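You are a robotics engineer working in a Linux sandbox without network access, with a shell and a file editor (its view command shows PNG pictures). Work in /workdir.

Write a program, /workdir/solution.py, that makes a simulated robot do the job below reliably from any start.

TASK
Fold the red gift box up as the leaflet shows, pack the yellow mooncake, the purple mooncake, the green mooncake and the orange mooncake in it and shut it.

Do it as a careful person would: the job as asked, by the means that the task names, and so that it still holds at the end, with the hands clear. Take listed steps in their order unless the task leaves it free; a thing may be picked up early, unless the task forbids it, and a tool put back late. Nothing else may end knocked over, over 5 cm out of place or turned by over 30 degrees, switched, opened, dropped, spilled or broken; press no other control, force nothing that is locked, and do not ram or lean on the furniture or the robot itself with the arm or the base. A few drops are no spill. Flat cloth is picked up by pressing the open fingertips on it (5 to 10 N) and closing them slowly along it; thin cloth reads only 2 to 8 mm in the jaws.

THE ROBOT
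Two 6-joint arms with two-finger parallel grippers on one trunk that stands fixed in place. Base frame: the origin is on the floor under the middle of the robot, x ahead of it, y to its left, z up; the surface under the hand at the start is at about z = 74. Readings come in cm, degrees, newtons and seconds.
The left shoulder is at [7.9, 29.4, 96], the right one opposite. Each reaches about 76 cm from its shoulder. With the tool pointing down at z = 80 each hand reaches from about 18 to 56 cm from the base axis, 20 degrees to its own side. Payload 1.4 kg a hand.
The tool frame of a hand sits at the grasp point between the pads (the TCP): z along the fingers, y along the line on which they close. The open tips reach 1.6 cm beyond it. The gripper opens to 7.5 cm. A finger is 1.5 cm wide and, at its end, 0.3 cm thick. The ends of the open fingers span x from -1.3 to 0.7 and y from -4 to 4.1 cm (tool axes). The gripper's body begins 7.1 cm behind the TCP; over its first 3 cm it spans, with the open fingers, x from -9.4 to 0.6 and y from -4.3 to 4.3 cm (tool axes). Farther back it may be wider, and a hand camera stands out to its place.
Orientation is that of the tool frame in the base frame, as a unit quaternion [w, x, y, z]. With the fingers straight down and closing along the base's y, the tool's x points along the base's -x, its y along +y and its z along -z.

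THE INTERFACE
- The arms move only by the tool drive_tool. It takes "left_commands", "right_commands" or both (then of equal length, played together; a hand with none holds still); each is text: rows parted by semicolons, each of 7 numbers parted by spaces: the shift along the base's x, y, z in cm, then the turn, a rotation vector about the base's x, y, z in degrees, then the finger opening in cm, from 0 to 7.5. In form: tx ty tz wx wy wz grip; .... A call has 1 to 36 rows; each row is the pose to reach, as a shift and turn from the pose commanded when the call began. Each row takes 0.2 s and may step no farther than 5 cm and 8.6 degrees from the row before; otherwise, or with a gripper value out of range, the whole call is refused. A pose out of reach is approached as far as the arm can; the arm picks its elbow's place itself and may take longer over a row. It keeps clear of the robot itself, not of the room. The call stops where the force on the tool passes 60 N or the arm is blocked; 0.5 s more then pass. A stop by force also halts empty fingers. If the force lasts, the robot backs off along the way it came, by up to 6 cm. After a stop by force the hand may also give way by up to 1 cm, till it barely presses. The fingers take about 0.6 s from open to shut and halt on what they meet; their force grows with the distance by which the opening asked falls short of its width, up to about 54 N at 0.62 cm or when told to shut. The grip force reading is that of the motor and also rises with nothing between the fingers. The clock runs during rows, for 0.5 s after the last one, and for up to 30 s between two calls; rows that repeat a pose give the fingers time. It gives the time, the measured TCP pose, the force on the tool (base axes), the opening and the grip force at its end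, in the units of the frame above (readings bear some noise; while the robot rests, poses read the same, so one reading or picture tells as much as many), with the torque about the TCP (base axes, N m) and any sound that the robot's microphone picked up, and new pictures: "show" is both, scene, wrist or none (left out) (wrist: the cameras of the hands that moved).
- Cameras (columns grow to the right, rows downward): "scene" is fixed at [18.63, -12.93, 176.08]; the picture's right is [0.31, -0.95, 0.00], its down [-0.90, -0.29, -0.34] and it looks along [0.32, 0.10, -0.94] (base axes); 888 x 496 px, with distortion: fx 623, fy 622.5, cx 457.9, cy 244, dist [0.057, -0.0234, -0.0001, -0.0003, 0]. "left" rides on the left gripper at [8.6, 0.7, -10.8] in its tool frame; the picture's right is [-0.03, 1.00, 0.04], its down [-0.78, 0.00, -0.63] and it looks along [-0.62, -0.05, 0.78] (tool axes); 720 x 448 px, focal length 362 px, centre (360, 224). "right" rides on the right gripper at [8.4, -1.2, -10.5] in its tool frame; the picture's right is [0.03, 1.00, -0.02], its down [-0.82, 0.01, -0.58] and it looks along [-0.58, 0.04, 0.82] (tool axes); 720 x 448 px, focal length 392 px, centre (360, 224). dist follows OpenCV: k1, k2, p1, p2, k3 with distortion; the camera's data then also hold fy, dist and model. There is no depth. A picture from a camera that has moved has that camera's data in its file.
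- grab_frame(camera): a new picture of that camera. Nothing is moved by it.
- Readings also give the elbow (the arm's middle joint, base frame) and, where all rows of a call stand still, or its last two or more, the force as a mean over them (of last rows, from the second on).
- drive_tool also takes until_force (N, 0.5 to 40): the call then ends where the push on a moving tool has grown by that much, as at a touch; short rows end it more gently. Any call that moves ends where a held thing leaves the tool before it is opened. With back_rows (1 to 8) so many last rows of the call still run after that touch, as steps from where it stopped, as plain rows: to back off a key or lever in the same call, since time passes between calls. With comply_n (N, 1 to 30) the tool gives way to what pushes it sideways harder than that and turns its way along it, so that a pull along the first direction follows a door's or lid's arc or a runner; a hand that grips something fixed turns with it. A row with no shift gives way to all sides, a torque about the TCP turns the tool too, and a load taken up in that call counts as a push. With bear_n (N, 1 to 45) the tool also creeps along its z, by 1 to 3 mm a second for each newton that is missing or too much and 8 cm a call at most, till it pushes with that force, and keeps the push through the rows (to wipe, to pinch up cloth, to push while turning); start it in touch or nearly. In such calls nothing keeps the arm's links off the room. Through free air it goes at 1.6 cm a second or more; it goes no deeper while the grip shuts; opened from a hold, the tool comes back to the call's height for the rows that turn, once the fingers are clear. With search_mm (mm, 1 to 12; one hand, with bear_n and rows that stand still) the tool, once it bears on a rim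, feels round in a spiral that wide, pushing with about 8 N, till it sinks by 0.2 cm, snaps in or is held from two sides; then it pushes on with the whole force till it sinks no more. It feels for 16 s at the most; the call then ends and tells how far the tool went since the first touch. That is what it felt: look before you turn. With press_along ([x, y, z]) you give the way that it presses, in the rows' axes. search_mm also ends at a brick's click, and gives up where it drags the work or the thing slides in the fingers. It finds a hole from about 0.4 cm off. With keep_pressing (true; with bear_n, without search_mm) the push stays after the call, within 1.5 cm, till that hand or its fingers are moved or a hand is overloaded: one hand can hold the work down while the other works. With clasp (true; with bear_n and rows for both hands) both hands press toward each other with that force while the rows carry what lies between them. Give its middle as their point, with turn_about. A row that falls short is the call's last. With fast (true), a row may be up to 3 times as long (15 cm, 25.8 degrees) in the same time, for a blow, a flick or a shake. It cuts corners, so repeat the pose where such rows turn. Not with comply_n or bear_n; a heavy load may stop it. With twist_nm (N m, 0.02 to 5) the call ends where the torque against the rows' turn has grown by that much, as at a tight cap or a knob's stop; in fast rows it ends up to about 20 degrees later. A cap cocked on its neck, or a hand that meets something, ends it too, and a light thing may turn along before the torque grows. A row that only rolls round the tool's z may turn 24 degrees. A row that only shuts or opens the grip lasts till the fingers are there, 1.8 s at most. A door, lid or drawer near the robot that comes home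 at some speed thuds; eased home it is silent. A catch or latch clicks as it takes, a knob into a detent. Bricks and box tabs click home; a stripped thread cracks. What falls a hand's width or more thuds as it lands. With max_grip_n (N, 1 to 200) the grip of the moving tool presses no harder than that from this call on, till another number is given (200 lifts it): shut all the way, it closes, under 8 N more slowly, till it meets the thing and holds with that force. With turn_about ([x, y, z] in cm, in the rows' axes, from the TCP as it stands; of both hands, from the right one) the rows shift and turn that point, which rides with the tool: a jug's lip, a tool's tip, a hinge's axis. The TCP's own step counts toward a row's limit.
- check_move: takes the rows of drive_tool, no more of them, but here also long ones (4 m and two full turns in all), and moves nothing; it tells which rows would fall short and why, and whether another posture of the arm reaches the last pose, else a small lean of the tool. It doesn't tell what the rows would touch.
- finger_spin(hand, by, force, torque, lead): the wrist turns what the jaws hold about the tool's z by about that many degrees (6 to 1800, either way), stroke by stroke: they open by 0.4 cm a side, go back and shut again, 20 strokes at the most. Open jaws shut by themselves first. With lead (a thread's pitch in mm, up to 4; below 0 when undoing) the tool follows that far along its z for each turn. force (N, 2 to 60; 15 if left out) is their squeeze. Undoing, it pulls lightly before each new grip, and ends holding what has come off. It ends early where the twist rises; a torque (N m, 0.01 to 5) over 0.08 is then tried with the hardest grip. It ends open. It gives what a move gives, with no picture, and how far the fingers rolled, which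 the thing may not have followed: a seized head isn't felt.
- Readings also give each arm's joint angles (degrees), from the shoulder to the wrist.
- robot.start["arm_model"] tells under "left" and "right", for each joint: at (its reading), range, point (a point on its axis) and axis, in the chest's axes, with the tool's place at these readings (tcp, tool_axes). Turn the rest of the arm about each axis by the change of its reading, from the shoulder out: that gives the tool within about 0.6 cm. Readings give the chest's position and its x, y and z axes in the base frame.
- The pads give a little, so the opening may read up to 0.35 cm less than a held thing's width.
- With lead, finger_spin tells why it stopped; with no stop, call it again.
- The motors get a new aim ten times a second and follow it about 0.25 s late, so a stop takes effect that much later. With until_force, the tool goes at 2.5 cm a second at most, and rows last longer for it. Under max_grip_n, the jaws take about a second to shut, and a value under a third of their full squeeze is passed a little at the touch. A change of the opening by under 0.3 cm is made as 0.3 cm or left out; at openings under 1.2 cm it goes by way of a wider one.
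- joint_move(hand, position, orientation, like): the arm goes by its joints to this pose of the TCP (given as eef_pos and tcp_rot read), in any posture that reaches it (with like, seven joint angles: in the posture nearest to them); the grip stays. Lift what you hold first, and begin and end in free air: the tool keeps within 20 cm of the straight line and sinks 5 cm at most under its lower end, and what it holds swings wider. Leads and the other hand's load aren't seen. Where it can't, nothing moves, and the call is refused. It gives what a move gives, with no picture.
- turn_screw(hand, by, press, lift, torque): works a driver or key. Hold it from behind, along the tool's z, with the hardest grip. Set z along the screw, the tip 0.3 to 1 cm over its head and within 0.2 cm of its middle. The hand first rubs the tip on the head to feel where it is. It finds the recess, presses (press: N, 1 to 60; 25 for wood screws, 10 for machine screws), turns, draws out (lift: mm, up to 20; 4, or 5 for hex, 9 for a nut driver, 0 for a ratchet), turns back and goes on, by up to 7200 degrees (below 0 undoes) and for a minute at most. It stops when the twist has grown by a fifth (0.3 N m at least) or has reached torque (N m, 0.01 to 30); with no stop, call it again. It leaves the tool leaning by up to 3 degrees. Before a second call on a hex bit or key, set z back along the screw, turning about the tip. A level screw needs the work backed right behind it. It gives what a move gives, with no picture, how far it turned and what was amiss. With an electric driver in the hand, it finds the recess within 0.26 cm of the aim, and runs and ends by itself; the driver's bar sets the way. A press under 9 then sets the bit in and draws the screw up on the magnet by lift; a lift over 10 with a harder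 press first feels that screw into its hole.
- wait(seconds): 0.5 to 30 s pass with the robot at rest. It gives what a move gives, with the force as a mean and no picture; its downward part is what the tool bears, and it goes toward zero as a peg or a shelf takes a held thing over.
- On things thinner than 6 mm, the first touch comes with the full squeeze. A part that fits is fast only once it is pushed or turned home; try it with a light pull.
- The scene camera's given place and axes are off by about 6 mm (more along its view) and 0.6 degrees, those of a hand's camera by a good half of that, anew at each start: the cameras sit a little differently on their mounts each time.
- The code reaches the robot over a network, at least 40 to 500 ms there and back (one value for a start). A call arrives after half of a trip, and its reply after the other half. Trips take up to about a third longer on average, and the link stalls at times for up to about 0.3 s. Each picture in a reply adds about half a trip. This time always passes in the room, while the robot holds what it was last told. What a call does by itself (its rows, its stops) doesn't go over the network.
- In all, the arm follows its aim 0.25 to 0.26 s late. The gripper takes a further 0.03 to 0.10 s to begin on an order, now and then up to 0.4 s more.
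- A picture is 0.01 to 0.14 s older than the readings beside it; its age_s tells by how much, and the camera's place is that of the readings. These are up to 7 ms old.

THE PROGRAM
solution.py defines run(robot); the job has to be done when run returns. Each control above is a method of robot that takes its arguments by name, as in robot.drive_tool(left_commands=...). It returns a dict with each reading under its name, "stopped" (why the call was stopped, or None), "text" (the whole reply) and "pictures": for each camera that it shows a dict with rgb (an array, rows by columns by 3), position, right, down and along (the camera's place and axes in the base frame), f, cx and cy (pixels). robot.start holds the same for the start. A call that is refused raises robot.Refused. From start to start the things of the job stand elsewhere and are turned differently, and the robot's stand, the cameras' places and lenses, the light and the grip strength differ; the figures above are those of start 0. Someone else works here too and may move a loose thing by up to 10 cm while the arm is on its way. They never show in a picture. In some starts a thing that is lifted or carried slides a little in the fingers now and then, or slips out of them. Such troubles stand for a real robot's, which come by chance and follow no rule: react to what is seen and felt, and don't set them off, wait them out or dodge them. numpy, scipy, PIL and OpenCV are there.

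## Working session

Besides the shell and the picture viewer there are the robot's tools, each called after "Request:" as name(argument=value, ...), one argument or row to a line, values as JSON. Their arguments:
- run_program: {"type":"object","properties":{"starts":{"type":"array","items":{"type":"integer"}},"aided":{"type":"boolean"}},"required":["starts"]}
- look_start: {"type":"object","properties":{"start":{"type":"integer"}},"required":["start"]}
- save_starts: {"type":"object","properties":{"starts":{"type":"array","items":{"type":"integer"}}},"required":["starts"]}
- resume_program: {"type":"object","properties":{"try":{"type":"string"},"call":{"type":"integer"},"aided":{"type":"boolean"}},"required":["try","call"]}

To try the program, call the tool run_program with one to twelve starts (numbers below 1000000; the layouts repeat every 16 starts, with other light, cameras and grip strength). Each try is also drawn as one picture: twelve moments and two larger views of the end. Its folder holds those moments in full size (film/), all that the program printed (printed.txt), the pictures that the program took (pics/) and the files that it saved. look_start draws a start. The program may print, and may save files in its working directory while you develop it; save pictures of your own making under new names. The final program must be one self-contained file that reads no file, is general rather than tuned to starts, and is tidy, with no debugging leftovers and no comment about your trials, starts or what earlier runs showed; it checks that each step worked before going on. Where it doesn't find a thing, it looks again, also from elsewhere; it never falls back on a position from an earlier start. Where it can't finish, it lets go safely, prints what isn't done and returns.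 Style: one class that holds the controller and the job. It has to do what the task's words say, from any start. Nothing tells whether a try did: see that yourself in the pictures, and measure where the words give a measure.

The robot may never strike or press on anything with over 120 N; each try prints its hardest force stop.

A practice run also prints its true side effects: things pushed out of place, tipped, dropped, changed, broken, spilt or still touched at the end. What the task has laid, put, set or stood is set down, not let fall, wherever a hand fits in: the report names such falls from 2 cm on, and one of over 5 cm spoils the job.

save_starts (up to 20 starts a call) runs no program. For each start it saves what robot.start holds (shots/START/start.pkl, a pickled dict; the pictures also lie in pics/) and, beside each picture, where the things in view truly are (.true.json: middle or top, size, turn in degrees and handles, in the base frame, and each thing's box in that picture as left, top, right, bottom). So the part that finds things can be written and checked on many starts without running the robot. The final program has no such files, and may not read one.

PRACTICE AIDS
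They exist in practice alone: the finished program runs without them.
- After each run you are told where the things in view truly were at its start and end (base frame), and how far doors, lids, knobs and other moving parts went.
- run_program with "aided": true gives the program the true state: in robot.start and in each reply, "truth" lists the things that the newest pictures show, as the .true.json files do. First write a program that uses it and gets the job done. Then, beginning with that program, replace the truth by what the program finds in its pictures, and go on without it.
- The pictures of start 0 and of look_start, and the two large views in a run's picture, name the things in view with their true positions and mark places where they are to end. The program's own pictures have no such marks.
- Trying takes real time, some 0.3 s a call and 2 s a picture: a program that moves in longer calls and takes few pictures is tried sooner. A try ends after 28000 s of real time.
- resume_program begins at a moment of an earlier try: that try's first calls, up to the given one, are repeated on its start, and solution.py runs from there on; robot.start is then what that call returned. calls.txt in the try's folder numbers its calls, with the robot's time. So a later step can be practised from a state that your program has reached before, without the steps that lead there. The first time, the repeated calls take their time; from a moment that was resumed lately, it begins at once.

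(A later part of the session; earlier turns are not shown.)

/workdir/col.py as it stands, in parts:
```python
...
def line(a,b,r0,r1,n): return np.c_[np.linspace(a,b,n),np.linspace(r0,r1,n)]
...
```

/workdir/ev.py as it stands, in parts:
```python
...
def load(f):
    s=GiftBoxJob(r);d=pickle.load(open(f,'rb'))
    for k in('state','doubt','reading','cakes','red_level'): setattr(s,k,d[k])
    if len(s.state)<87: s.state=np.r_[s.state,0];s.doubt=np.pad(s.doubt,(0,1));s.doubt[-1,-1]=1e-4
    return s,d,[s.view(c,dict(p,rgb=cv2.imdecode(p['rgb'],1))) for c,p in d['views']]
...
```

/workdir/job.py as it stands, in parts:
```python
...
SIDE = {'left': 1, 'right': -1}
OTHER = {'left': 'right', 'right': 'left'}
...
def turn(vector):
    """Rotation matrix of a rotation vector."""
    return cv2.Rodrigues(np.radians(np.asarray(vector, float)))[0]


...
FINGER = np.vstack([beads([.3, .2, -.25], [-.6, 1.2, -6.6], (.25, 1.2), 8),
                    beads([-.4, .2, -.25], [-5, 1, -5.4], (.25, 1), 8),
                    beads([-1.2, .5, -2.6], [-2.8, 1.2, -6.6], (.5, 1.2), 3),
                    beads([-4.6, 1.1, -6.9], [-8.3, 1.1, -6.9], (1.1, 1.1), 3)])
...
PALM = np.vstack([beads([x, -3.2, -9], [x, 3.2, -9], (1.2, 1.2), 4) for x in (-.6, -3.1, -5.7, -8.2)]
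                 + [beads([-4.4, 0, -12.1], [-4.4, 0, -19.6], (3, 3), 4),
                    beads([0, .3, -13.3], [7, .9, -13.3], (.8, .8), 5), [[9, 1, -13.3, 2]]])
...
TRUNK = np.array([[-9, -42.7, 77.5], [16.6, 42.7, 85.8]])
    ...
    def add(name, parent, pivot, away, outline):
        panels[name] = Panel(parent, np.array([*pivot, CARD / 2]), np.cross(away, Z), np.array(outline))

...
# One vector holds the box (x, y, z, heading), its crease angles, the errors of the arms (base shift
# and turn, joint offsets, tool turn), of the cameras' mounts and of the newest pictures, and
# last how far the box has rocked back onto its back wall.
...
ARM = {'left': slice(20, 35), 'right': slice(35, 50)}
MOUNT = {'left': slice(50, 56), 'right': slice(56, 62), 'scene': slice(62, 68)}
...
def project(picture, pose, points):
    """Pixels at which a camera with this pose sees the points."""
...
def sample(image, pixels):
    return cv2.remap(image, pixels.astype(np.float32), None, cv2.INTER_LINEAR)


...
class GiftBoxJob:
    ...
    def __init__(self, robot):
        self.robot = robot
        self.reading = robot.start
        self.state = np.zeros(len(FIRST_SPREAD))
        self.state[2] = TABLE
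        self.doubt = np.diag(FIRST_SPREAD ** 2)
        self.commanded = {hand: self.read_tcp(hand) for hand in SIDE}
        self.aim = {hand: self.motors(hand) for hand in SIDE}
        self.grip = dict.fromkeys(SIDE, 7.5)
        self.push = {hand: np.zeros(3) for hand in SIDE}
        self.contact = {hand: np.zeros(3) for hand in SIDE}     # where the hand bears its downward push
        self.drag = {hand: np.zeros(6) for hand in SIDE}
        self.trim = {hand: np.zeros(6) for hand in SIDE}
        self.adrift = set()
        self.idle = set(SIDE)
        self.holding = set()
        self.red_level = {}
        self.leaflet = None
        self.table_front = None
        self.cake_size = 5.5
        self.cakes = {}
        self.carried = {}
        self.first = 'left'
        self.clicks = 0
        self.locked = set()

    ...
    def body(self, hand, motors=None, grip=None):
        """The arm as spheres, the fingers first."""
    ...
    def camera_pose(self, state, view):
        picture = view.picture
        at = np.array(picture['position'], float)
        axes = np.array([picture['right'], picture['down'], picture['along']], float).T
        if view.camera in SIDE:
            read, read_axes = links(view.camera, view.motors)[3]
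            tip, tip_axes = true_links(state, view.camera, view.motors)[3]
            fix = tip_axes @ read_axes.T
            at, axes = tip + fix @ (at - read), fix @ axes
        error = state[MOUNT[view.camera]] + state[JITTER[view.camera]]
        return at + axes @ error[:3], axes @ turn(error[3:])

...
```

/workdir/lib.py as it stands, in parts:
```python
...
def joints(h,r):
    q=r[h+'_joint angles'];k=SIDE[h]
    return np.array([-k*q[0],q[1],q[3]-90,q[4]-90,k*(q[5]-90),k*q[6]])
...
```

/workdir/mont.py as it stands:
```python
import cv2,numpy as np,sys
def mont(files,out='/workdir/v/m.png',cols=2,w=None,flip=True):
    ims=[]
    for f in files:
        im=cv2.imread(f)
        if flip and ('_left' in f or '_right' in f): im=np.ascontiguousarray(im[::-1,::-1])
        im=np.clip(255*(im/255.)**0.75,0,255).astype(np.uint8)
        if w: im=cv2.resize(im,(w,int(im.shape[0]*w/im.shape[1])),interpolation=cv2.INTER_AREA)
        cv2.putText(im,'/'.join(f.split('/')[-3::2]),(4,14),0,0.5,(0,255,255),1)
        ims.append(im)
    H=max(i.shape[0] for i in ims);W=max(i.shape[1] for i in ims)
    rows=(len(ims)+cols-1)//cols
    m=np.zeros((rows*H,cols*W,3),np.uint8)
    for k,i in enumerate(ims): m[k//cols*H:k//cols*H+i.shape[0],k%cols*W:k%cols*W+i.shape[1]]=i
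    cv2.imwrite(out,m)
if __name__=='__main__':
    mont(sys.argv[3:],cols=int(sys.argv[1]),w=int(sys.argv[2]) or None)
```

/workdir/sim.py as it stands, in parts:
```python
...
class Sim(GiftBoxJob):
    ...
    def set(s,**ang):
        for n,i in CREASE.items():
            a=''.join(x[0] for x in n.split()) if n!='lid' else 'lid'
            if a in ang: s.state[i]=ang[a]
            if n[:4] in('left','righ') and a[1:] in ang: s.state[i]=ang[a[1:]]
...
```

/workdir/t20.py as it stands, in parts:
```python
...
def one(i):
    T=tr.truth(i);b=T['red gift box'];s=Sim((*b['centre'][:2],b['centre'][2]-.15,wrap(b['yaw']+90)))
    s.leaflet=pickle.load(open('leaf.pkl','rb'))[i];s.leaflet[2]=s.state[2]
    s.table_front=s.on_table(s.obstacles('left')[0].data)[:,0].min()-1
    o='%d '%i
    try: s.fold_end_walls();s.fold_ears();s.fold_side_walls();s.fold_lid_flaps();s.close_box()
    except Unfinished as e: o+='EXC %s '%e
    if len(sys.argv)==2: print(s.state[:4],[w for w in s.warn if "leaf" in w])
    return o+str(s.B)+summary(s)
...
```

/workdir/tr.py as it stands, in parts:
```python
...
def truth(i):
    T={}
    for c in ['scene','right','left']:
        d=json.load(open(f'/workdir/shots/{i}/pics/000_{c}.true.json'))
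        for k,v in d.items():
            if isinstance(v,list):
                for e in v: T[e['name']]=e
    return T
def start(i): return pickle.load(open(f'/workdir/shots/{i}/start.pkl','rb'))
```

```bash
cd /workdir && ls runs/097_start3/pics | grep png | tail -3 | tr '\n' ' '; ls runs/097_start14/pics | grep png | tail -3 | tr '\n' ' '; python3 mont.py 2 600 $(ls runs/097_start3/pics/*.png | tail -3 | head -2) $(ls runs/097_start14/pics/*.png | tail -3 | head -2); cat > t25.py <<'E'
import pickle,glob,sys
from job import *
np.set_printoptions(suppress=True,linewidth=220,precision=1)
for d in sys.argv[1:]:
    fs=sorted(glob.glob('runs/%s/at*.pkl'%d),key=lambda f:int(f.split('/at')[1][:-4]))
    for f in (fs[9],fs[len(fs)//2],fs[-1]):
        p=pickle.load(open(f,'rb'));print(f[5:],p['state'][2].round(2))
        for h in SIDE: print('  ',h[0],p['state'][ARM[h]],p['state'][MOUNT[h]])
E
python3 t25.py 097_start3 097_start14
```

```text
707_right.png 709_right.png 711_right.png 721_left.png 723_left.png 728_left.png 097_start3/at024.pkl 74.81
   l [ 0.1  0.1 -0.   0.4 -0.3  0.5  0.1  0.2  0.  -1.8 -2.4  0.9  0.  -0.   0.1] [ 0.2  0.2 -0.7 -0.1 -0.   0.2]
   r [-0.4  0.2 -0.  -0.2 -0.3  0.   0.  -0.   0.  -2.8 -1.5  4.3 -0.1 -0.1 -0.1] [ 0.2  0.3  0.7 -0.2  0.3 -0.3]
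097_start3/at325.pkl 74.74
   l [ 0.1  0.2  0.1  0.5 -0.4  0.5  0.1  0.5 -0.1 -2.  -2.6  1.1  0.1 -0.1  0. ] [ 0.2  0.1 -0.7 -0.2 -0.   0.2]
   r [-0.4  0.2 -0.   0.3 -0.2  0.1  0.1  0.2 -0.1 -2.8 -2.1  4.2 -0.1 -0.  -0.1] [ 0.2  0.3  0.7 -0.2  0.4 -0.3]
097_start3/at626.pkl 74.68
   l [ 0.1  0.2  0.1  0.1 -0.3  0.5  0.1  0.7 -0.1 -1.9 -2.3  1.   0.  -0.1  0. ] [ 0.2  0.1 -0.7 -0.1 -0.   0.2]
   r [-0.5  0.2 -0.   0.4  0.1  0.1  0.1  0.3 -0.1 -2.9 -2.2  4.3 -0.1 -0.1 -0.1] [ 0.2  0.3  0.7 -0.2  0.4 -0.3]
097_start14/at024.pkl 73.05
   l [-0.8 -0.2 -0.   1.   0.2 -0.2 -0.1  0.1  0.  -2.5  1.5 -1.  -0.1 -0.3  0. ] [-0.   0.3  0.1 -0.7  0.3  0.2]
   r [ 0.4  0.   0.1 -1.3  0.3 -0.4 -0.1  0.3 -0.3  0.2  1.  -1.4  0.  -0.3  0. ] [ 0.4  0.  -0.2 -0.6 -0.1  0.1]
097_start14/at320.pkl 72.94
   l [-0.9 -0.3  0.1  1.   0.3 -0.2 -0.1  0.3  0.  -2.9  1.6 -1.1 -0.2 -0.2  0. ] [-0.   0.3  0.2 -0.6  0.3  0.2]
   r [ 0.5  0.  -0.  -1.3  0.3 -0.4 -0.1  0.3 -0.3  0.2  1.  -1.4  0.  -0.3  0. ] [ 0.4  0.  -0.2 -0.6 -0.1  0.1]
097_start14/at638.pkl 72.96
   l [-0.8 -0.5  0.2  0.8  0.2  0.   0.   0.6  0.1 -2.9  1.7 -1.2 -0.2 -0.3 -0. ] [-0.   0.3  0.1 -0.6  0.3  0.2]
   r [ 0.5  0.1 -0.1 -0.5  0.4 -0.7 -0.2  0.5 -0.2  0.1  0.4 -1.3  0.1 -0.3  0.1] [ 0.4  0.1 -0.2 -0.5 -0.1  0. ]
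```

View /workdir/v/m.png

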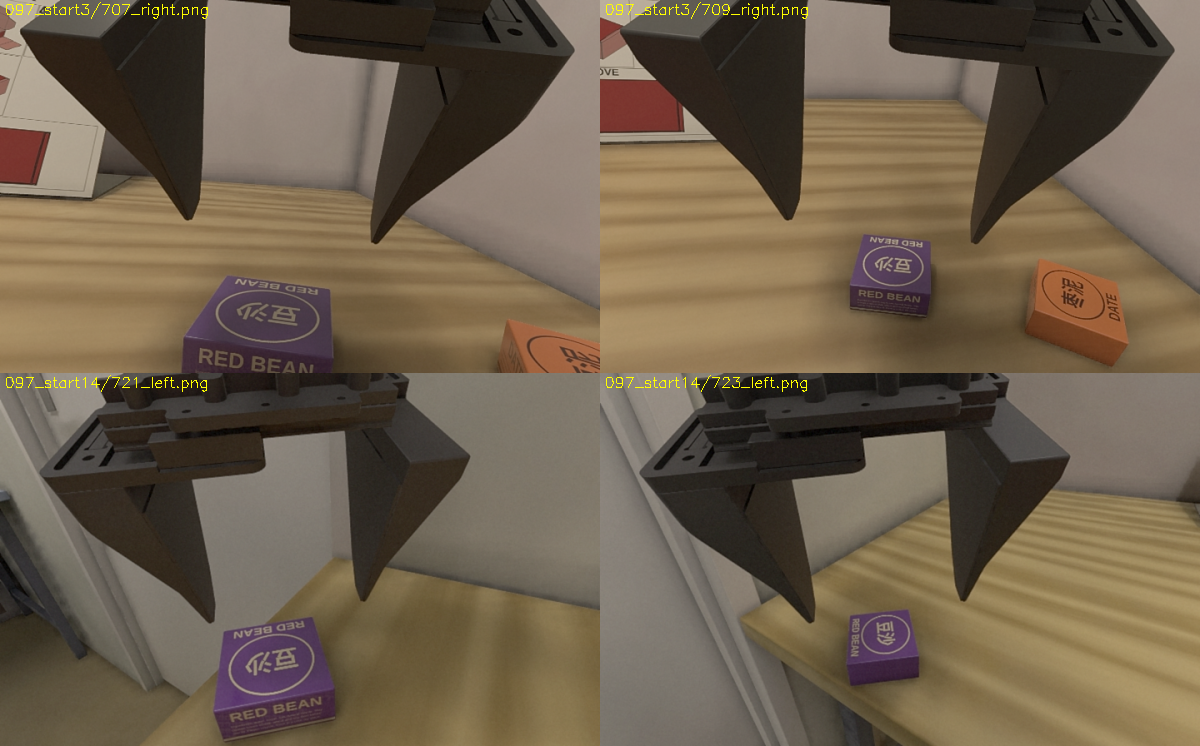

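```bash
cd /workdir && cat tr.py | head -12; cat > t26.py <<'E'
from sim import *
import pickle,glob
L=pickle.load(open('leaf.pkl','rb'));ims=[]
for i in range(16):
    T=tr.truth(i);b=T['red gift box'];st=tr.start(i);lf=np.array(L[i],float);lf[2]=b['centre'][2]-.15
    g=np.stack(np.meshgrid(np.arange(40,-90,-.6),np.arange(90,-90,-.6),0,indexing='ij'),-1)[:,:,0]@turn(Z*lf[3]).T+lf[:3]
    p=st['pictures']['scene'];pose=np.array(p['position']),np.array([p['right'],p['down'],p['along']]).T
    im=sample(p['rgb'],project(p,pose,g))[...,::-1].copy()
    for y in(-60,0,60): cv2.line(im,(int((90-y)/.6),0),(int((90-y)/.6),300),(255,255,0),1)
    for x in(0,-60): cv2.line(im,(0,int((40-x)/.6)),(300,int((40-x)/.6)),(255,255,0),1)
    cv2.putText(im,str(i),(4,18),0,.6,(0,0,255),2);ims.append(im)
    f=glob.glob('runs/097_start%d/at024.pkl'%i)
    if f: d=pickle.load(open(f[0],'rb'));print(i,lf,d['leaflet'],'%.1f'%d['table_front'],T.get('leaflet',{}).get('yaw',-90)+90)
cv2.imwrite('v/m.png',np.vstack([np.hstack(ims[r*4:r*4+4]) for r in range(4)]))
E
python3 t26.py; cat runs/097_*/log.txt | grep MEAS | grep -o 'sz[-0-9.]*' | sed 's/sz-0.0/sz0.0/' | sort | uniq -c | tr '\n' ' '
```

```text
import json,pickle,numpy as np
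def truth(i):
    T={}
    for c in ['scene','right','left']:
        d=json.load(open(f'/workdir/shots/{i}/pics/000_{c}.true.json'))
        for k,v in d.items():
            if isinstance(v,list):
                for e in v: T[e['name']]=e
    return T
def start(i): return pickle.load(open(f'/workdir/shots/{i}/start.pkl','rb'))
0 [72.   4.  74.  -0.3] [72.   4.  73.7 -0.3] -44.7 0
2 [62.  12.  74.9 18. ] [62.  12.  74.9 18. ] -46.7 0
3 [ 76.  -10.   74.8  -0.5] [ 76.  -10.   74.8  -0.5] -48.2 0
4 [ 68.   -8.   73.1 -13.7] [ 68.   -8.   73.3 -13.7] -48.6 0
5 [ 68.  -12.   74.8 -10. ] [ 68.  -12.   74.8 -10. ] -51.3 0
6 [80.  24.  73.  13.2] [78.  22.  72.9 15.8] -51.0 0
7 [78.  26.  74.8 14.9] [78.  26.  74.8 14.9] -52.2 0
10 [74.   4.  74.4  3.1] [74.   4.  74.4  3.1] -51.7 0
12 [ 72.  -18.   73.3  -7. ] [ 70.  -18.   73.1 -10.9] -46.1 0
14 [76.   4.  73.4  3. ] [76.   4.  73.1 -0.5] -51.9 0
      7 sz-0.1      62 sz0.0      76 sz0.1      48 sz0.2      17 sz0.3       9 sz0.4       1 sz0.5 
```

View /workdir/v/m.png

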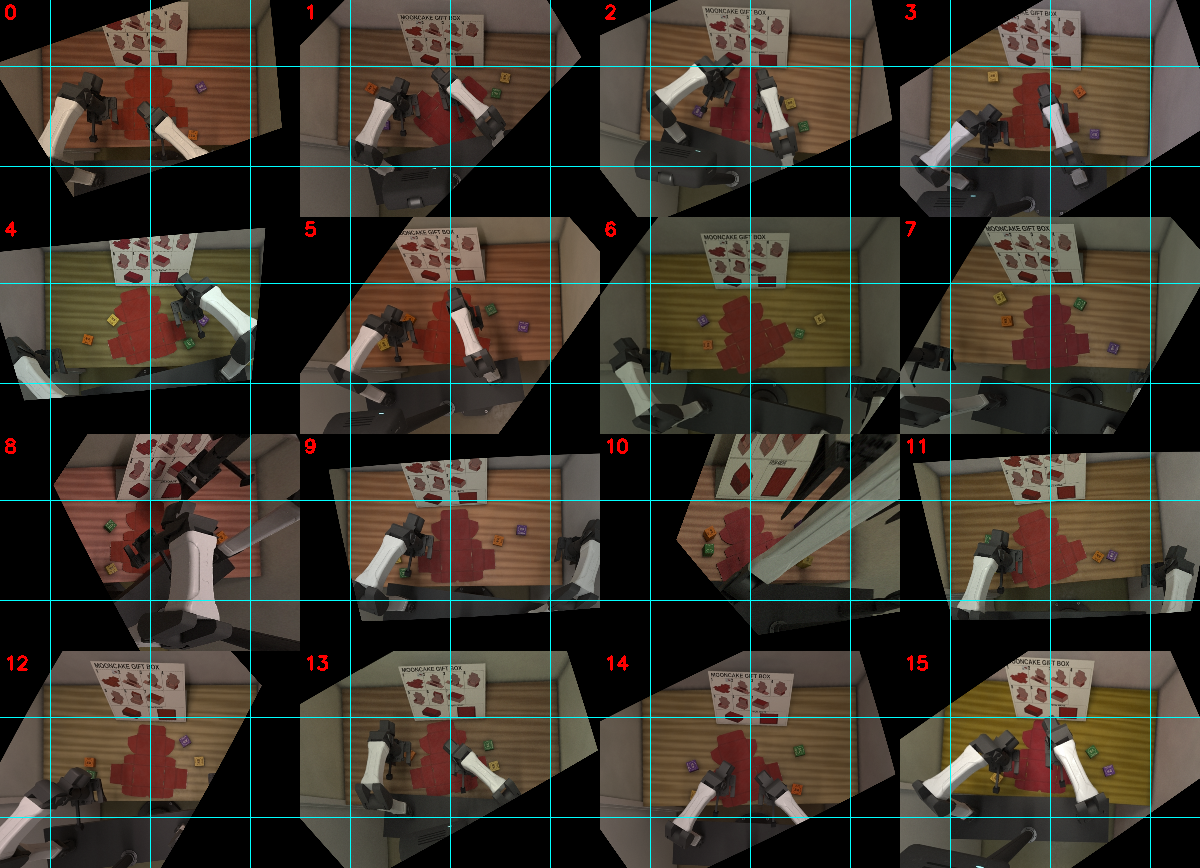

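```bash
cd /workdir && tail -7 runs/097_start7/log.txt | cut -c1-140; echo; tail -9 runs/097_start1/log.txt | cut -c1-150; echo; cat runs/097_start8/log.txt | cut -c1-150; echo; sed -n '/fold the back wall/,$p' runs/097_start5/log.txt | grep -v -E 'lever|settle' | cut -c1-130 | head -14; echo; tail -8 runs/097_start0/log.txt | cut -c1-150; grep '!!' runs/097_start0/log.txt | head -5; grep -n -i 'stopp' runs/097_start0/calls.txt | head -3 | cut -c1-200; tail -3 runs/097_start0/calls.txt | cut -c1-250; python3 mont.py 2 600 $(ls runs/097_start7/film/* | tail -1) $(ls runs/097_start8/film/* | tail -1)
```

```text
.155 travel l 11.4,26.9,11.0 e 0.1,0.2,0.1 w7.5   
 158 travel r -15.6,53.3,11.4 e 3.6,-3.4,0.4 w7.4   
.161 travel l -17.1,41.9,12.5 e -0.1,-0.3,-0.1 w7.5   
   !! {'stopped': 'stopped in row 6 (right hand): the arm was blocked; the commanded pose is now the measured one', 'stops so far': 1}
.164 travel r -23.2,51.6,11.9 e 0.0,0.0,0.0 w7.5   
EXC Unfinished('the right hand was stopped: stopped in row 6 (right hand): the arm was blocked; the commanded pose is now the measured one')
END 164 t246 box(41.7 15.5 75.0 20 t0) yel(31.1 63.2 76.0 53 t0) pur(50.2 -21.0 76.0 -5 t0) gre(26.3 59.7 2.0 132 t180) ora(39.6 56.1 76.0 3

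. 12 travel l -27.0,23.0,24.2 e 0.1,0.4,0.2 w7.5   
. 13 travel r 5.0,13.3,11.7 e -0.1,0.3,0.1 w7.5   
  14 OBS r 0.81 -0.1,-0.0,-0.0,-0.1 0.0s
. 15 travel r 9.1,12.6,11.4 e -0.1,0.4,-0.2 w7.5   
  16 OBS r 0.69 0.0,-0.0,0.1,-0.1 0.3s
   !! {'right hand out of reach, approached as far as the arm can': "row 16 (row 16: the arm would meet the robot's body; short by 1.0 cm and 0.0 degr
  17 travel r -0.5,15.7,14.2 e 0.2,0.1,0.8 w7.5  trunk:-0.4 
EXC Refused('it found no way there; nothing moved') [('survey', 949), ('travel', 926), ('regain', 833), ('g', 11), ('call', 68), ('_answer', 54)]
END 18 t33 box(30.5 -1.2 73.3 -54 t0) yel(48.1 -42.2 74.3 -24 t0) pur(36.5 33.5 74.3 79 t0) gre(40.3 -34.8 74.3 64 t0) ora(59.5 36.4 74.3 -41 t0)

== s.survey() from call 0 t 0.0
   0 view box(23.3 -22.5 73.8 -40 t0) yel(29.8 1.9 74.9 -100 t0) gre(49.8 -13.6 74.9 99 t0) ora(4.3 -59.7 74.9 1 t0)
   0 OBS srl 0.90 -0.6,0.1,0.0,-0.8 0.1s
.  1 travel r 15.0,2.1,23.6 e -0.4,0.0,0.2 w7.5   
.  2 travel l -5.5,2.2,11.4 e -0.5,-0.1,-0.2 w7.5   
   3 OBS l 0.59 -0.4,0.1,0.2,-1.0 0.3s
.  4 travel l -4.4,6.1,11.7 e 0.0,-0.2,0.2 w7.5   
   5 OBS l 0.54 -0.2,-0.0,0.3,-1.0 0.3s
.  6 travel r 15.0,2.0,23.1 e 0.0,-0.2,0.1 w7.5   
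EXC Unfinished('the left hand has no free way') [('survey', 949), ('travel', 922)]
END 6 t10 box(23.3 -22.5 73.8 -40 t0) yel(29.8 1.9 74.9 -100 t0) gre(49.8 -13.6 74.9 99 t0) ora(4.3 -59.7 74.9 1 t0)

-- fold the back wall 122 
.123 travel r 9.6,26.3,22.3 e 0.1,0.0,0.2 w7.5   
.124 travel l 19.6,11.5,3.9 e -0.4,-0.0,-0.4 w6.9   
.139 travel l 12.0,19.1,15.4 e -0.0,0.4,0.0 w7.5   
 141 OBS ls 0.94 -0.2,-0.3,-0.0,0.3 llw=15 0.2s
 142 travel l 19.7,15.1,5.1 e 0.5,0.1,0.3 w4.6   LIM3 
.143 travel r -0.9,3.2,4.2 e 0.1,0.2,-0.1 w4.5   
   !! {'right hand out of reach, approached as far as the arm can': "row 13 (row 13: the arm would meet the robot's body; short by
   !! {'right hand out of reach, approached as far as the arm can': "row 1 (row 1: the arm would meet the robot's body; short by 3
   !! {'right hand out of reach, approached as far as the arm can': "row 1 (row 1: the arm would meet the robot's body; short by 3
   !! {'right hand out of reach, approached as far as the arm can': "row 1 (row 1: the arm would meet the robot's body; short by 3
.147 hold_down r -1.6,3.1,-0.0 e 0.0,0.0,0.0 w0.0   
NOTE 147 the right hand was stopped: row 1 (row 1: the arm would meet the robot's body; short by 3.
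 148 let_go l 19.0,17.3,12.0 e 0.1,-0.1,0.2 w4.6   LIM3 

 547 squeeze l 1.6,40.2,0.8 e -0.0,-0.0,0.1 w5.3   
 548 pick l 1.6,40.1,4.8 e -0.1,-0.1,0.1 w5.3   gre(50.5 41.9 79.1 157 t0)
.549 travel r -12.2,7.5,18.0 e -0.2,-0.0,0.1 w7.5   
 551 OBS rs 0.84 0.1,-0.3,-0.2,0.1 fw=87 bw=88 lfe=90 lbe=90 llw=6 low=89 lwt=87(91) liw=93 rfe=90(-66) rbe=90 row=89 rwt=87(90) riw=93(89) 0.1s
   !! {'left hand out of reach, approached as far as the arm can': 'row 24 (row 24: the arm would meet the other arm; short by 0.6 cm and 0.0 degrees)
 552 travel l 1.6,3.9,8.8 e -0.2,0.3,-0.1 w5.3   gre(48.0 6.3 83.2 86 t0)
EXC Refused('it found no way there; nothing moved') [('pack_cakes', 1791), ('<genexpr>', 1791), ('pack', 1655), ('put', 1597), ('travel', 926), ('rega
END 553 t964 box(46.0 2.3 74.2 -4 t0) yel(41.3 52.1 75.2 -58 t0) pur(47.1 -37.1 75.2 -101 t0) gre(48.0 6.3 83.2 86 t0) ora(37.9 -42.8 75.2 -23 t0) rfe
   !! {'heard': 'click, click'}
   !! {'heard': 'click, click'}
   !! {'left hand out of reach, approached as far as the arm can': 'row 24 (row 24: the arm would meet the other arm; short by 0.6 cm and 0.0 degrees)'}
550 958.5 s grab_frame
551 958.7 s grab_frame
552 964.7 s drive_tool
```

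View /workdir/v/m.png

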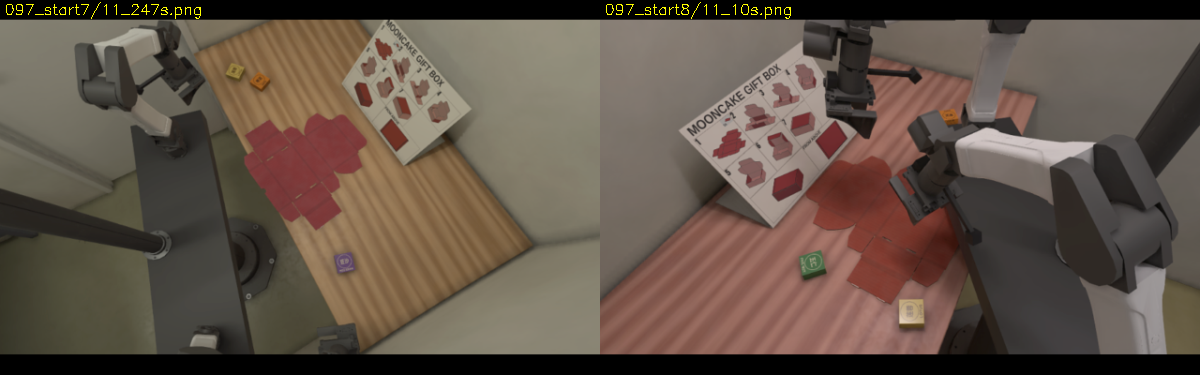

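```bash
cd /workdir && cat > t27.py <<'E'
from sim import *
import glob,pickle,sys
for d in sys.argv[1:]:
  for d in glob.glob('runs/'+d):
    if not glob.glob(d+'/joints.txt'): continue
    L=open(d+'/log.txt').read().split('\n');J=[l.split() for l in open(d+'/joints.txt')];seen=set()
    for i,l in enumerate(L):
        if 'would meet' not in l: continue
        n=next((int(re.match(r'\.? *(\d+)',k)[1]) for k in L[i:] if re.match(r'\.? *\d+ ',k)),None)
        if n in seen or n is None: continue
        seen.add(n);s=Sim();h=re.search('left|right',l)[0]
        for j in J:
            if int(j[0])<=n: s.aim[j[2]]=np.array(j[9:15],float)
        s.grip[h]=3
        b=s.body(h);o=s.body(OTHER[h]);D=cdist(b[:,:3],o[:,:3])-b[:,3:]-o[:,3];k=np.unravel_index(D.argmin(),D.shape)
        out=np.maximum(TRUNK[0]-b[:,:3],b[:,:3]-TRUNK[1]);g=np.linalg.norm(np.maximum(out,0),axis=1)-b[:,3]
        print(d[5:],n,h,re.search('meet the (\S+)',l)[1],'arm %.1f'%D.min(),*k,'trunk %.1f'%g.min(),g.argmin(),b[g.argmin()],s.aim[h])
print(2*len(FINGER),2*len(FINGER)+len(PALM),len(b))
E
python3 t27.py '0[6-9]*' | cut -c1-170 | tail -20
```

```text
092_start0 711 left other arm -1.3 20 6 trunk 12.4 56 [28.8 -2.3 91.7  1.2] [-44.9  19.5  37.8 -97.9 -11.9 -52.1]
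092_start0 713 left other arm -1.3 20 6 trunk 12.4 56 [28.8 -2.3 91.7  1.2] [-44.9  19.5  37.8 -97.9 -11.9 -52.1]
092_start0 714 left other arm -1.3 20 6 trunk 12.4 56 [28.8 -2.3 91.7  1.2] [-44.9  19.5  37.8 -97.9 -11.9 -52.1]
092_start0 721 right other arm -1.6 48 20 trunk 14.6 82 [ 11.8 -25.9 104.6   4.2] [ 35.4  30.9   6.8 -59.6  23.6  47.1]
096_start4 212 right robot's arm 14.7 70 26 trunk 1.4 69 [20.  -5.1 79.3  2. ] [ 51.8  33.3  34.7 -97.7 -21.2 -33.7]
097_start5 147 right robot's arm 19.0 70 86 trunk 2.6 69 [ 21.2 -18.3  83.    2. ] [ 49.6  19.7  51.4 -99.9  -8.8  10.1]
097_start5 148 right robot's arm 20.5 70 86 trunk 2.6 69 [ 21.2 -18.3  83.    2. ] [ 49.6  19.7  51.4 -99.9  -8.8  10.1]
097_start5 152 right robot's arm 20.5 70 86 trunk 3.0 69 [ 21.6 -18.5  83.2   2. ] [  49.5   19.6   51.4 -100.4  -11.2   10.6]
069_start0 38 right robot's arm 47.7 70 83 trunk 7.5 69 [ 13.7 -27.1  95.3   2. ] [ 20.5 -20.4  55.4 -56.2  -0.1  -4.3]
097_start1 17 right robot's arm 23.1 70 82 trunk 1.3 0 [16.3 -8.3 87.3  0.2] [ 75.7  -7.3  43.1 -44.9 -28.  -40.5]
097_start0 552 left other arm 1.8 71 59 trunk 14.1 69 [32.7  8.1 86.9  2. ] [-35.9  29.2  17.2 -84.5  22.3  22.6]
44 70 87/workdir/t27.py:17: SyntaxWarning: invalid escape sequence '\S'
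  print(d[5:],n,h,re.search('meet the (\S+)',l)[1],'arm %.1f'%D.min(),*k,'trunk %.1f'%g.min(),g.argmin(),b[g.argmin()],s.aim[h])
```

```bash
cd /workdir && f() { sed -E 's/ +/ /g' | cut -c1-${1:-130}; }; sed -n '/== s.fold_side/,$p' runs/097_start12/log.txt | grep -v -E 'settle|^\.' | f 150 | head -42; echo; sed -n '/fold the right inner wall/,$p' runs/097_start4/log.txt | grep -v -E 'settle|^\.' | f | head -14;  grep -B6 -A2 -m1 'passed its' runs/097_start4/log.txt | f
```

```text
== s.fold_side_walls() from call 498 t 820.1
-- lock the right wall 498 
 501 OBS rs 0.89 0.1,-0.1,-0.2,-0.2 fw=81 bw=54 lfe=88? lbe=86 liw=21? rfe=84 rbe=87 rlw=30 riw=25 0.6s
-- fold the right outer wall 501 
 503 raise_sid r -1.0,21.7,2.1 e -0.0,-0.2,0.2 w4.0 
 508 raise_sid r -1.0,4.7,11.9 e 0.0,-0.3,-0.2 w4.0 riw=39 rwt=7 rfe=90 row=90 rbe=92
 510 raise_sid r -0.8,15.7,9.8 e 0.2,0.0,-0.3 w4.0 riw=25 rwt=1 rfe=84 row=49 rbe=88
 511 raise_sid r -0.5,17.7,14.3 e 0.3,0.0,0.5 w4.0 
 514 OBS rs 0.89 -0.4,-0.0,-0.2,-0.0 fw=83 bw=53 lfe=88? lbe=85 liw=22 rfe=85 rbe=87 rlw=30? row=49 riw=28 1.0s
 515 let_go l -7.2,6.1,9.1 e -0.1,0.2,0.3 w2.2 
 518 OBS rs 0.88 -0.2,-0.0,-0.2,-0.4 fw=82 bw=53 lfe=88? lbe=85 liw=24 rfe=84 rbe=87 rlw=30? row=48 riw=28 0.7s
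 519 travel l 4.7,10.0,10.4 e 0.1,0.1,0.2 w3.0 LIM3 
 520 hold_ear l 6.1,9.7,5.6 e 0.7,-0.2,0.9 w3.0 LIM3 
 525 squeeze l 5.2,9.9,4.4 e -0.2,0.0,-0.3 w0.2 LIM3 box(51.6 -5.5 73.5 -3 t0)
 526 lower_ear l 3.6,10.1,4.0 e -0.9,0.2,-0.2 w0.2 box(51.1 -5.0 73.5 -2 t0) bw=62
 527 lower_ear l 3.4,10.0,3.5 e -0.5,0.2,-0.2 w0.2 box(52.0 -5.4 73.5 1 t0) lbe=80 bw=72
 530 OBS rs 0.86 -0.3,-0.1,-0.2,-0.1 fw=83 bw=70 lfe=88? lbe=90?(80) liw=24? rfe=84 rbe=88 rlw=30? row=47 riw=27 1.0s
 532 roll_side r 0.3,19.5,7.3 e -0.2,-0.4,-0.0 w6.1 
 537 roll_side r 1.6,9.5,9.1 e 0.5,0.1,0.5 w6.1 riw=35 rwt=6 rfe=90 row=90 rbe=90
 538 roll_side r 2.6,8.1,8.3 e 0.9,0.1,0.9 w6.1 riw=47 rwt=11
 539 roll_side r 3.5,7.5,7.5 e 1.3,-0.2,1.5 w6.1 riw=58 rwt=13
 540 roll_side r 2.9,7.6,4.7 e 0.1,0.0,-0.1 w5.4 box(51.9 -5.2 73.5 -1 t0) riw=98 rfe=93
 541 lower_ear l 3.3,10.2,3.0 e -0.1,-0.0,-0.0 w0.2 riw=101 lbe=83 rfe=90 bw=83
 542 lower_ear l 2.9,10.2,2.9 e 0.0,-0.1,0.5 w0.2 table:0.1 box(51.7 -5.1 73.8 -2 t2) riw=110 rwt=10 bw=87 rlw=22
 543 roll_side r 2.4,8.0,3.0 e -0.4,-0.0,-0.4 w4.4 riw=128
 544 roll_side r 2.5,8.5,2.3 e -0.3,-0.0,-0.2 w3.4 riw=138 rwt=15 rlw=41
 545 roll_side r 2.9,8.4,2.3 e 0.1,-0.7,0.1 w2.6 box(52.0 -5.0 73.5 0 t0) riw=134 rwt=23 rlw=70
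 546 squeeze r 2.9,8.5,2.3 e 0.1,-0.6,0.2 w2.3 riw=132 rwt=29
 547 squeeze r 2.9,9.1,2.2 e 0.1,0.0,0.1 w0.8 riw=122 rwt=58 rlw=75
 548 let_go l 1.3,10.3,9.7 e 0.5,-0.4,0.4 w2.2 table:0.1 
 549 travel l -11.7,7.2,18.4 e 0.5,-0.3,0.5 w7.5 fw=86 lid=-14
 551 OBS ls 0.81 -0.5,-0.1,-0.1,0.1 fw=85 bw=78(85) lid=-5(-14) lfe=89 lbe=84 liw=23 rfe=84?(90) rbe=88? rlw=30?(75) row=87(90) rwt=57? riw=122? 1.6s
 552 travel l -7.3,5.1,8.4 e -0.2,0.3,-0.2 w3.5 bw=85
 553 hold_fron l -6.3,4.9,2.2 e 0.3,0.1,0.1 w2.9 
 556 hold_fron l -6.6,4.7,1.0 e -0.1,-0.1,-0.4 w1.5 
 557 squeeze l -6.5,4.7,1.0 e -0.0,-0.1,-0.4 w0.2 
 558 hold_fron l -6.5,4.8,0.9 e -0.0,-0.0,0.4 w0.2 
 559 seat_tabs l -7.0,5.1,0.3 e -0.5,0.3,-0.1 w0.2 
 560 seat_tabs r 3.3,11.5,2.1 e -0.0,1.3,-0.0 w2.1 box(52.2 -5.7 73.5 -1 t0) bw=83 rlw=71
 561 seat_tabs r 3.7,11.5,1.8 e 0.3,1.3,0.4 w2.0 riw=120 rwt=60
 W 0.0,-8.0,-6.0 w2.04 90.4 60.1 Y9.136 z0.244 90.0 0 
 563 seat_tabs r 3.5,11.6,1.5 e 0.2,1.3,0.0 w2.0 fw=83

-- fold the right inner wall 328 
 331 lever r 0.2,20.2,1.2 e -0.1,0.1,-0.1 w7.5 
 335 lever r 0.5,19.8,0.6 e 0.2,0.9,0.4 w7.5 
 336 lever r -0.0,20.5,0.2 e -0.3,0.7,-0.1 w7.5 
 337 lever r -0.1,20.7,0.1 e -0.4,0.7,-0.1 w7.2 
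 338 lever r -0.1,20.7,0.1 e -0.4,0.6,-0.1 w7.0 
 339 lever r -0.3,20.6,-0.3 e -0.6,0.3,-0.4 w6.6 box(48.2 5.3 73.3 -11 t0)
 340 lever r -0.4,20.5,-0.3 e -0.7,0.1,-0.4 w6.4 
 341 lever r 0.1,18.6,2.6 e -0.2,-0.7,-0.1 w6.2 
 343 lever r 0.3,18.8,3.3 e -0.0,-0.4,0.6 w6.4 rwt=2
 344 lever r 1.9,23.1,8.5 e 0.1,0.3,0.2 w7.5 box(48.2 3.9 73.3 -10 t0) bw=58
 347 OBS rs 0.90 0.1,0.4,0.1,-0.0 fw=84? bw=56 lfe=-44? llw=28 liw=19 rfe=-46 0.5s
-- fold the right inner wall 347 AGAIN1
 350 lever r 0.1,20.2,1.1 e -0.2,0.2,-0.1 w7.5 
 373 hold_fron l -6.3,4.7,1.4 e 0.2,-0.1,0.1 w1.8 
 374 squeeze l -6.3,4.8,1.3 e 0.3,-0.0,-0.1 w0.2 box(48.5 1.6 73.3 -10 t0)
 375 hold_fron l -6.5,4.9,0.9 e -0.0,0.1,0.5 w0.2 
.376 travel r -14.3,19.3,17.9 e -0.1,0.2,0.0 w7.5 
 378 OBS rs 0.90 -0.1,0.4,0.1,-0.1 fw=85 bw=58 lfe=-43? llw=29 liw=18 rfe=-44 riw=26 0.6s
.379 travel r -13.1,13.9,3.8 e -0.8,0.5,-0.7 w4.2 
 !! {'stopped': 'stopped in row 7 (right hand): the force on the tool passed its limit at 71 N (the readings are from after the st
 380 fold_ear r -14.4,14.6,0.7 e 0.0,0.0,0.0 w1.4 
NOTE 380 the right hand was stopped: stopped in row 7 (right hand): the force on the tool passed it
```

```bash
cd /workdir && f() { sed -E 's/ +/ /g' | cut -c1-${1:-130}; }; sed -n '/ 563 seat_tabs/,$p' runs/097_start12/log.txt | grep -E 'W |box\(|click|NOTE' | f 120 | head -30; for k in 0 2 3 4 6 10 14; do echo "# $k $(grep -c ' W ' runs/097_start$k/log.txt)"; grep -E ' W ' runs/097_start$k/log.txt | awk '{printf "%s%s%s ",$6,$7,($10?"*":"")}' | cut -c1-400; echo;  grep -E 'roll_side|lower_ear|squeeze' runs/097_start$k/log.txt | grep -o '[lr]lw=[-0-9]*' | tr '\n' ' '; echo; done
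```

```text
 W 0.0,-8.0,-14.0 w2.04 90.4 60.3 Y9.146 z0.242 90.0 0 
 W 0.0,-8.0,-22.0 w2.04 90.3 62.8 Y9.143 z0.217 89.8 0 
 W 0.0,-8.0,-30.0 w2.06 90.2 64.7 Y9.144 z0.197 89.7 0 
 569 seat_tabs r 3.6,9.9,2.2 e 0.2,0.5,0.2 w2.0 box(52.5 -5.9 73.6 0 t0) riw=110 rwt=58 rlw=73
 571 seat_tabs r 2.8,12.5,2.1 e -0.5,2.0,-0.1 w2.3 box(52.4 -6.5 73.5 -2 t0) rlw=72
 W 0.0,-10.0,-6.0 w2.26 90.4 60.4 Y9.145 z0.241 90.0 0 
 W 0.0,-10.0,-14.0 w2.28 90.4 61.1 Y9.141 z0.234 90.0 0 
 W 0.0,-10.0,-22.0 w2.28 90.3 62.9 Y9.142 z0.216 89.8 0 
 W 0.0,-10.0,-30.0 w2.28 90.2 64.7 Y9.144 z0.197 89.7 0 
 582 seat_tabs r 3.6,10.5,2.0 e 0.2,1.1,0.0 w2.2 box(52.7 -6.6 73.5 0 t0) riw=110 rwt=57
 W 0.0,-7.0,-6.0 w2.23 90.4 60.3 Y9.134 z0.242 90.0 0 
 W 0.0,-7.0,-14.0 w2.26 90.3 62.5 Y9.133 z0.220 89.9 0 
 W 0.0,-7.0,-22.0 w2.28 90.1 65.5 Y9.140 z0.189 89.7 0 
 W 0.0,-7.0,-30.0 w2.33 90.3 71.0 Y9.149 z0.123 89.9 0 
 596 squeeze r 3.8,10.7,2.0 e 0.4,1.3,-0.0 w0.9 box(52.9 -6.3 73.5 1 t0) riw=119
 597 seat_tabs r 3.0,12.9,1.8 e -0.3,2.3,-0.3 w2.3 box(52.8 -6.9 73.5 -1 t0)
 W 0.0,-11.0,-6.0 w2.26 90.4 60.8 Y9.143 z0.237 89.9 0 
 W 0.0,-11.0,-14.0 w2.30 90.2 63.9 Y9.148 z0.206 89.8 0 
 W 0.0,-11.0,-22.0 w2.33 90.1 66.2 Y9.148 z0.181 89.7 0 
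 W 0.0,-11.0,-30.0 w2.35 90.0 70.0 Y9.142 z0.139 89.6 0 
 W 0.0,-9.0,-6.0 w2.28 90.4 61.1 Y9.141 z0.234 90.0 0 
 W 0.0,-9.0,-14.0 w2.30 90.2 64.8 Y9.144 z0.196 89.8 0 
 W 0.0,-9.0,-22.0 w2.33 90.3 68.9 Y9.146 z0.148 89.9 0 
 W 0.0,-9.0,-30.0 w2.38 90.3 75.7 Y9.144 z0.068 89.9 0 
 622 squeeze r 3.5,11.1,1.9 e 0.1,1.7,-0.1 w0.9 box(53.0 -6.7 73.6 1 t1) riw=117 rwt=63
NOTE 623 the tabs of the right wall did not click
 624 let_go l -6.3,4.1,7.9 e -0.6,-0.1,-0.6 w2.2 box(52.4 -5.4 73.5 2 t0) rlw=75 lid=-3
 625 let_go r 0.6,9.8,8.5 e -0.3,0.0,-0.4 w2.6 box(50.7 -6.7 77.6 -3 t15) low=2 riw=104 rwt=57 rlw=46
 626 travel l -19.0,39.5,23.3 e -0.6,0.5,-0.5 w7.5 box(50.5 -6.7 77.4 -5 t14) fw=85
 628 travel r -18.8,29.1,23.6 e -0.3,0.2,-0.2 w7.5 box(42.5 -21.4 73.5 5 t0) riw=70 rwt=36 rfe=84 bw=67 row=52 rbe=84 li
# 0 7
Y9.144z0.239 Y9.146z0.032 Y9.147z-0.038* Y9.144z-0.129* Y9.144z0.239 Y9.144z0.021* Y9.145z-0.138* 

llw=41 llw=-3 llw=4 
# 2 7
Y6.988z0.812 Y6.143z1.230 Y5.162z1.931* Y4.422z2.713* Y9.145z0.241 Y9.144z0.023* Y9.146z-0.155* 

rlw=42 
# 3 7
Y9.146z0.243 Y9.140z0.211 Y9.151z0.001* Y9.144z-0.127* Y9.136z0.244 Y9.144z0.023* Y9.146z-0.153* 

rlw=-3 
# 4 7
Y9.143z0.238 Y9.145z0.114 Y9.144z0.021* Y9.144z-0.100* Y9.142z0.236 Y9.151z-0.000* Y9.146z-0.156* 

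llw=42 llw=-3 
# 6 7
Y9.147z0.179 Y9.153z0.103 Y9.146z-0.055* Y9.144z-0.116* Y9.144z0.026 Y9.155z0.021* Y9.135z-0.155* 

llw=42 llw=18 
# 10 8
Y9.142z0.236 Y9.146z0.177 Y9.149z0.046 Y9.145z-0.085* Y9.156z-0.132* Y4.220z3.622 Y3.484z5.719* Y3.444z7.252* 

llw=42 llw=6 
# 14 8
Y9.144z0.240 Y9.147z0.179 Y9.146z0.119 Y9.151z-0.002* Y9.144z-0.084* Y9.145z0.241 Y9.143z0.019* Y9.144z-0.131* 

llw=42 llw=4 
```

```bash
cd /workdir && cat > t28.py <<'E'
import glob,re,numpy as np,tr
for d in sorted(glob.glob('runs/097*')):
    L=open(d+'/log.txt').read().split('\n');far=[];near=[];w=[]
    for a,l in zip(L,L[1:]):
        m=re.search(r'MEAS.* sz(\S+)',l)
        if m: (near if 'settle' in a else far).append(float(m[1]))
        m=re.search(r' pick .* w(\S+) ',l)
        if m and 4<float(m[1])<6.5: w.append(float(m[1]))
    T=tr.truth(int(d.split('start')[1]));sz=[e['size'] for k,e in T.items() if 'cake' in k][0]
    if w: print(d[9:],'far %.2f near %.2f width %.2f'%(np.mean(far),np.mean(near),np.mean(w)),sz,'slips',sum(1 for l in L if re.search(r' (pick|put|settle) .* w0\.[0-2].*(yel|pur|gre|ora)\(',l)))
E
python3 t28.py; grep -h -E 'travel.*(yel|pur|gre|ora)\(' runs/097*/log.txt | grep 'w7' | cut -c1-130 | head -8;  grep -h -E 'view (yel|pur|gre|ora)\(' runs/097*/log.txt | head
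```

```text
start0 far 0.03 near 0.12 width 5.23 [5.3, 5.3, 2.4] slips 0
start10 far 0.08 near 0.13 width 5.20 [5.2, 5.2, 2.2] slips 0
start12 far 0.13 near 0.20 width 5.30 [5.3, 5.3, 2.5] slips 0
start14 far 0.14 near 0.27 width 5.50 [5.8, 5.8, 2.5] slips 0
start2 far 0.04 near 0.13 width 5.60 [5.7, 5.7, 2.4] slips 0
start3 far 0.03 near 0.09 width 5.50 [5.6, 5.6, 2.5] slips 0
start4 far 0.07 near 0.17 width 5.21 [5.3, 5.3, 2.4] slips 0
start5 far 0.09 near 0.20 width 5.80 [5.8, 5.8, 2.4] slips 0
start6 far 0.16 near 0.21 width 5.20 [5.3, 5.3, 2.2] slips 0
start7 far 0.14 near 0.30 width 5.80 [5.8, 5.8, 2.3] slips 0
 690 travel l -12.0,7.5,18.2 e -0.1,-0.0,0.3 w7.5   ora(44.0 2.5 75.9 175 t0)
  47 travel r 11.3,30.4,6.1 e -0.1,0.1,-0.1 w7.5   yel(43.5 -48.4 74.6 -4 t0)
 104 travel l 18.1,26.6,5.9 e -0.3,-0.1,-0.3 w7.5   pur(44.1 38.0 74.8 -159 t0)
  78 travel l 1.6,29.9,6.1 e -0.6,0.2,-0.1 w7.5   pur(28.4 37.7 76.1 -9 t0)
```

```bash
cd /workdir && f() { sed -E 's/ +/ /g' | cut -c1-${1:-130}; }; grep -l ' 690 travel l -12.0' runs/097*/log.txt; grep -h -B4 -A14 ' 690 travel l -12.0' runs/097*/log.txt | grep -v OBS | f 110; grep OBS runs/097_start10/log.txt | tail -1 | f 100;  grep OBS runs/097_start4/log.txt | tail -1 | f 100
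```

```text
runs/097_start10/log.txt
 686 pick r 2.6,45.7,1.0 e 0.2,-0.0,0.2 w7.5 
 687 squeeze r 2.7,45.7,0.9 e 0.2,-0.1,0.1 w5.2 yel(44.3 -46.5 75.6 -112 t0)
 688 squeeze r 2.7,45.7,0.9 e 0.2,-0.1,0.1 w5.2 
 689 pick r 2.4,45.7,4.8 e -0.1,-0.1,0.0 w5.2 yel(44.1 -46.3 79.4 -112 t1)
 690 travel l -12.0,7.5,18.2 e -0.1,-0.0,0.3 w7.5 ora(44.0 2.5 75.9 175 t0)
 693 travel r -2.5,3.6,8.5 e -0.1,0.2,-0.4 w5.2 yel(42.3 -4.6 83.2 -94 t1)
 694 settle r -2.0,3.4,8.7 e 0.3,0.0,-0.3 w5.2 yel(42.7 -4.5 83.3 -94 t0)
 695 settle r -2.6,3.5,8.3 e -0.3,0.1,-0.6 w5.2 yel(42.2 -4.6 83.0 -94 t1)
 696 settle r -2.6,3.5,8.7 e -0.2,0.1,-0.2 w5.2 yel(42.2 -4.6 83.3 -94 t1)
 697 settle r -2.5,3.5,8.8 e -0.1,0.1,-0.1 w5.2 
 698 put r -2.5,3.3,1.7 e -0.2,-0.1,0.1 w5.2 arm:-0.3 table:0.5 yel[-3.0 -3.6 1.8]
 699 settle r -2.5,3.4,1.6 e -0.1,0.0,-0.0 w5.2 arm:-0.3 table:0.5 
 700 put r -1.4,3.6,1.2 e -0.1,0.2,0.1 w5.2 arm:-1.3 table:-0.1 yel[-2.0 -3.8 1.3]
 701 put r -1.2,3.5,1.2 e 0.1,0.1,0.1 w6.1 arm:-1.3 table:-0.1 
 702 put r -2.4,3.4,9.9 e -0.1,0.0,-0.0 w6.1 arm:-1.0 
 703 put r -2.5,3.6,9.9 e -0.2,0.2,-0.0 w7.5 ora[-1.7 3.4 1.3]
== s.fold_lid_flaps() from call 703 t 1251.1
-- fold the tuck flap 703 
 845 OBS ls 0.85 0.1,0.6,-0.0,0.8 fw=88 bw=92 lid=84(91) tf=88 lfe=90 lbe=90 llw=101? low=89 lwt=87 
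 940 OBS ls 0.87 -0.0,0.1,0.1,0.5 fw=88 bw=91 lid=83 tf=56 lfe=90 lbe=90 llw=100?(97) low=89 lwt=87 
```

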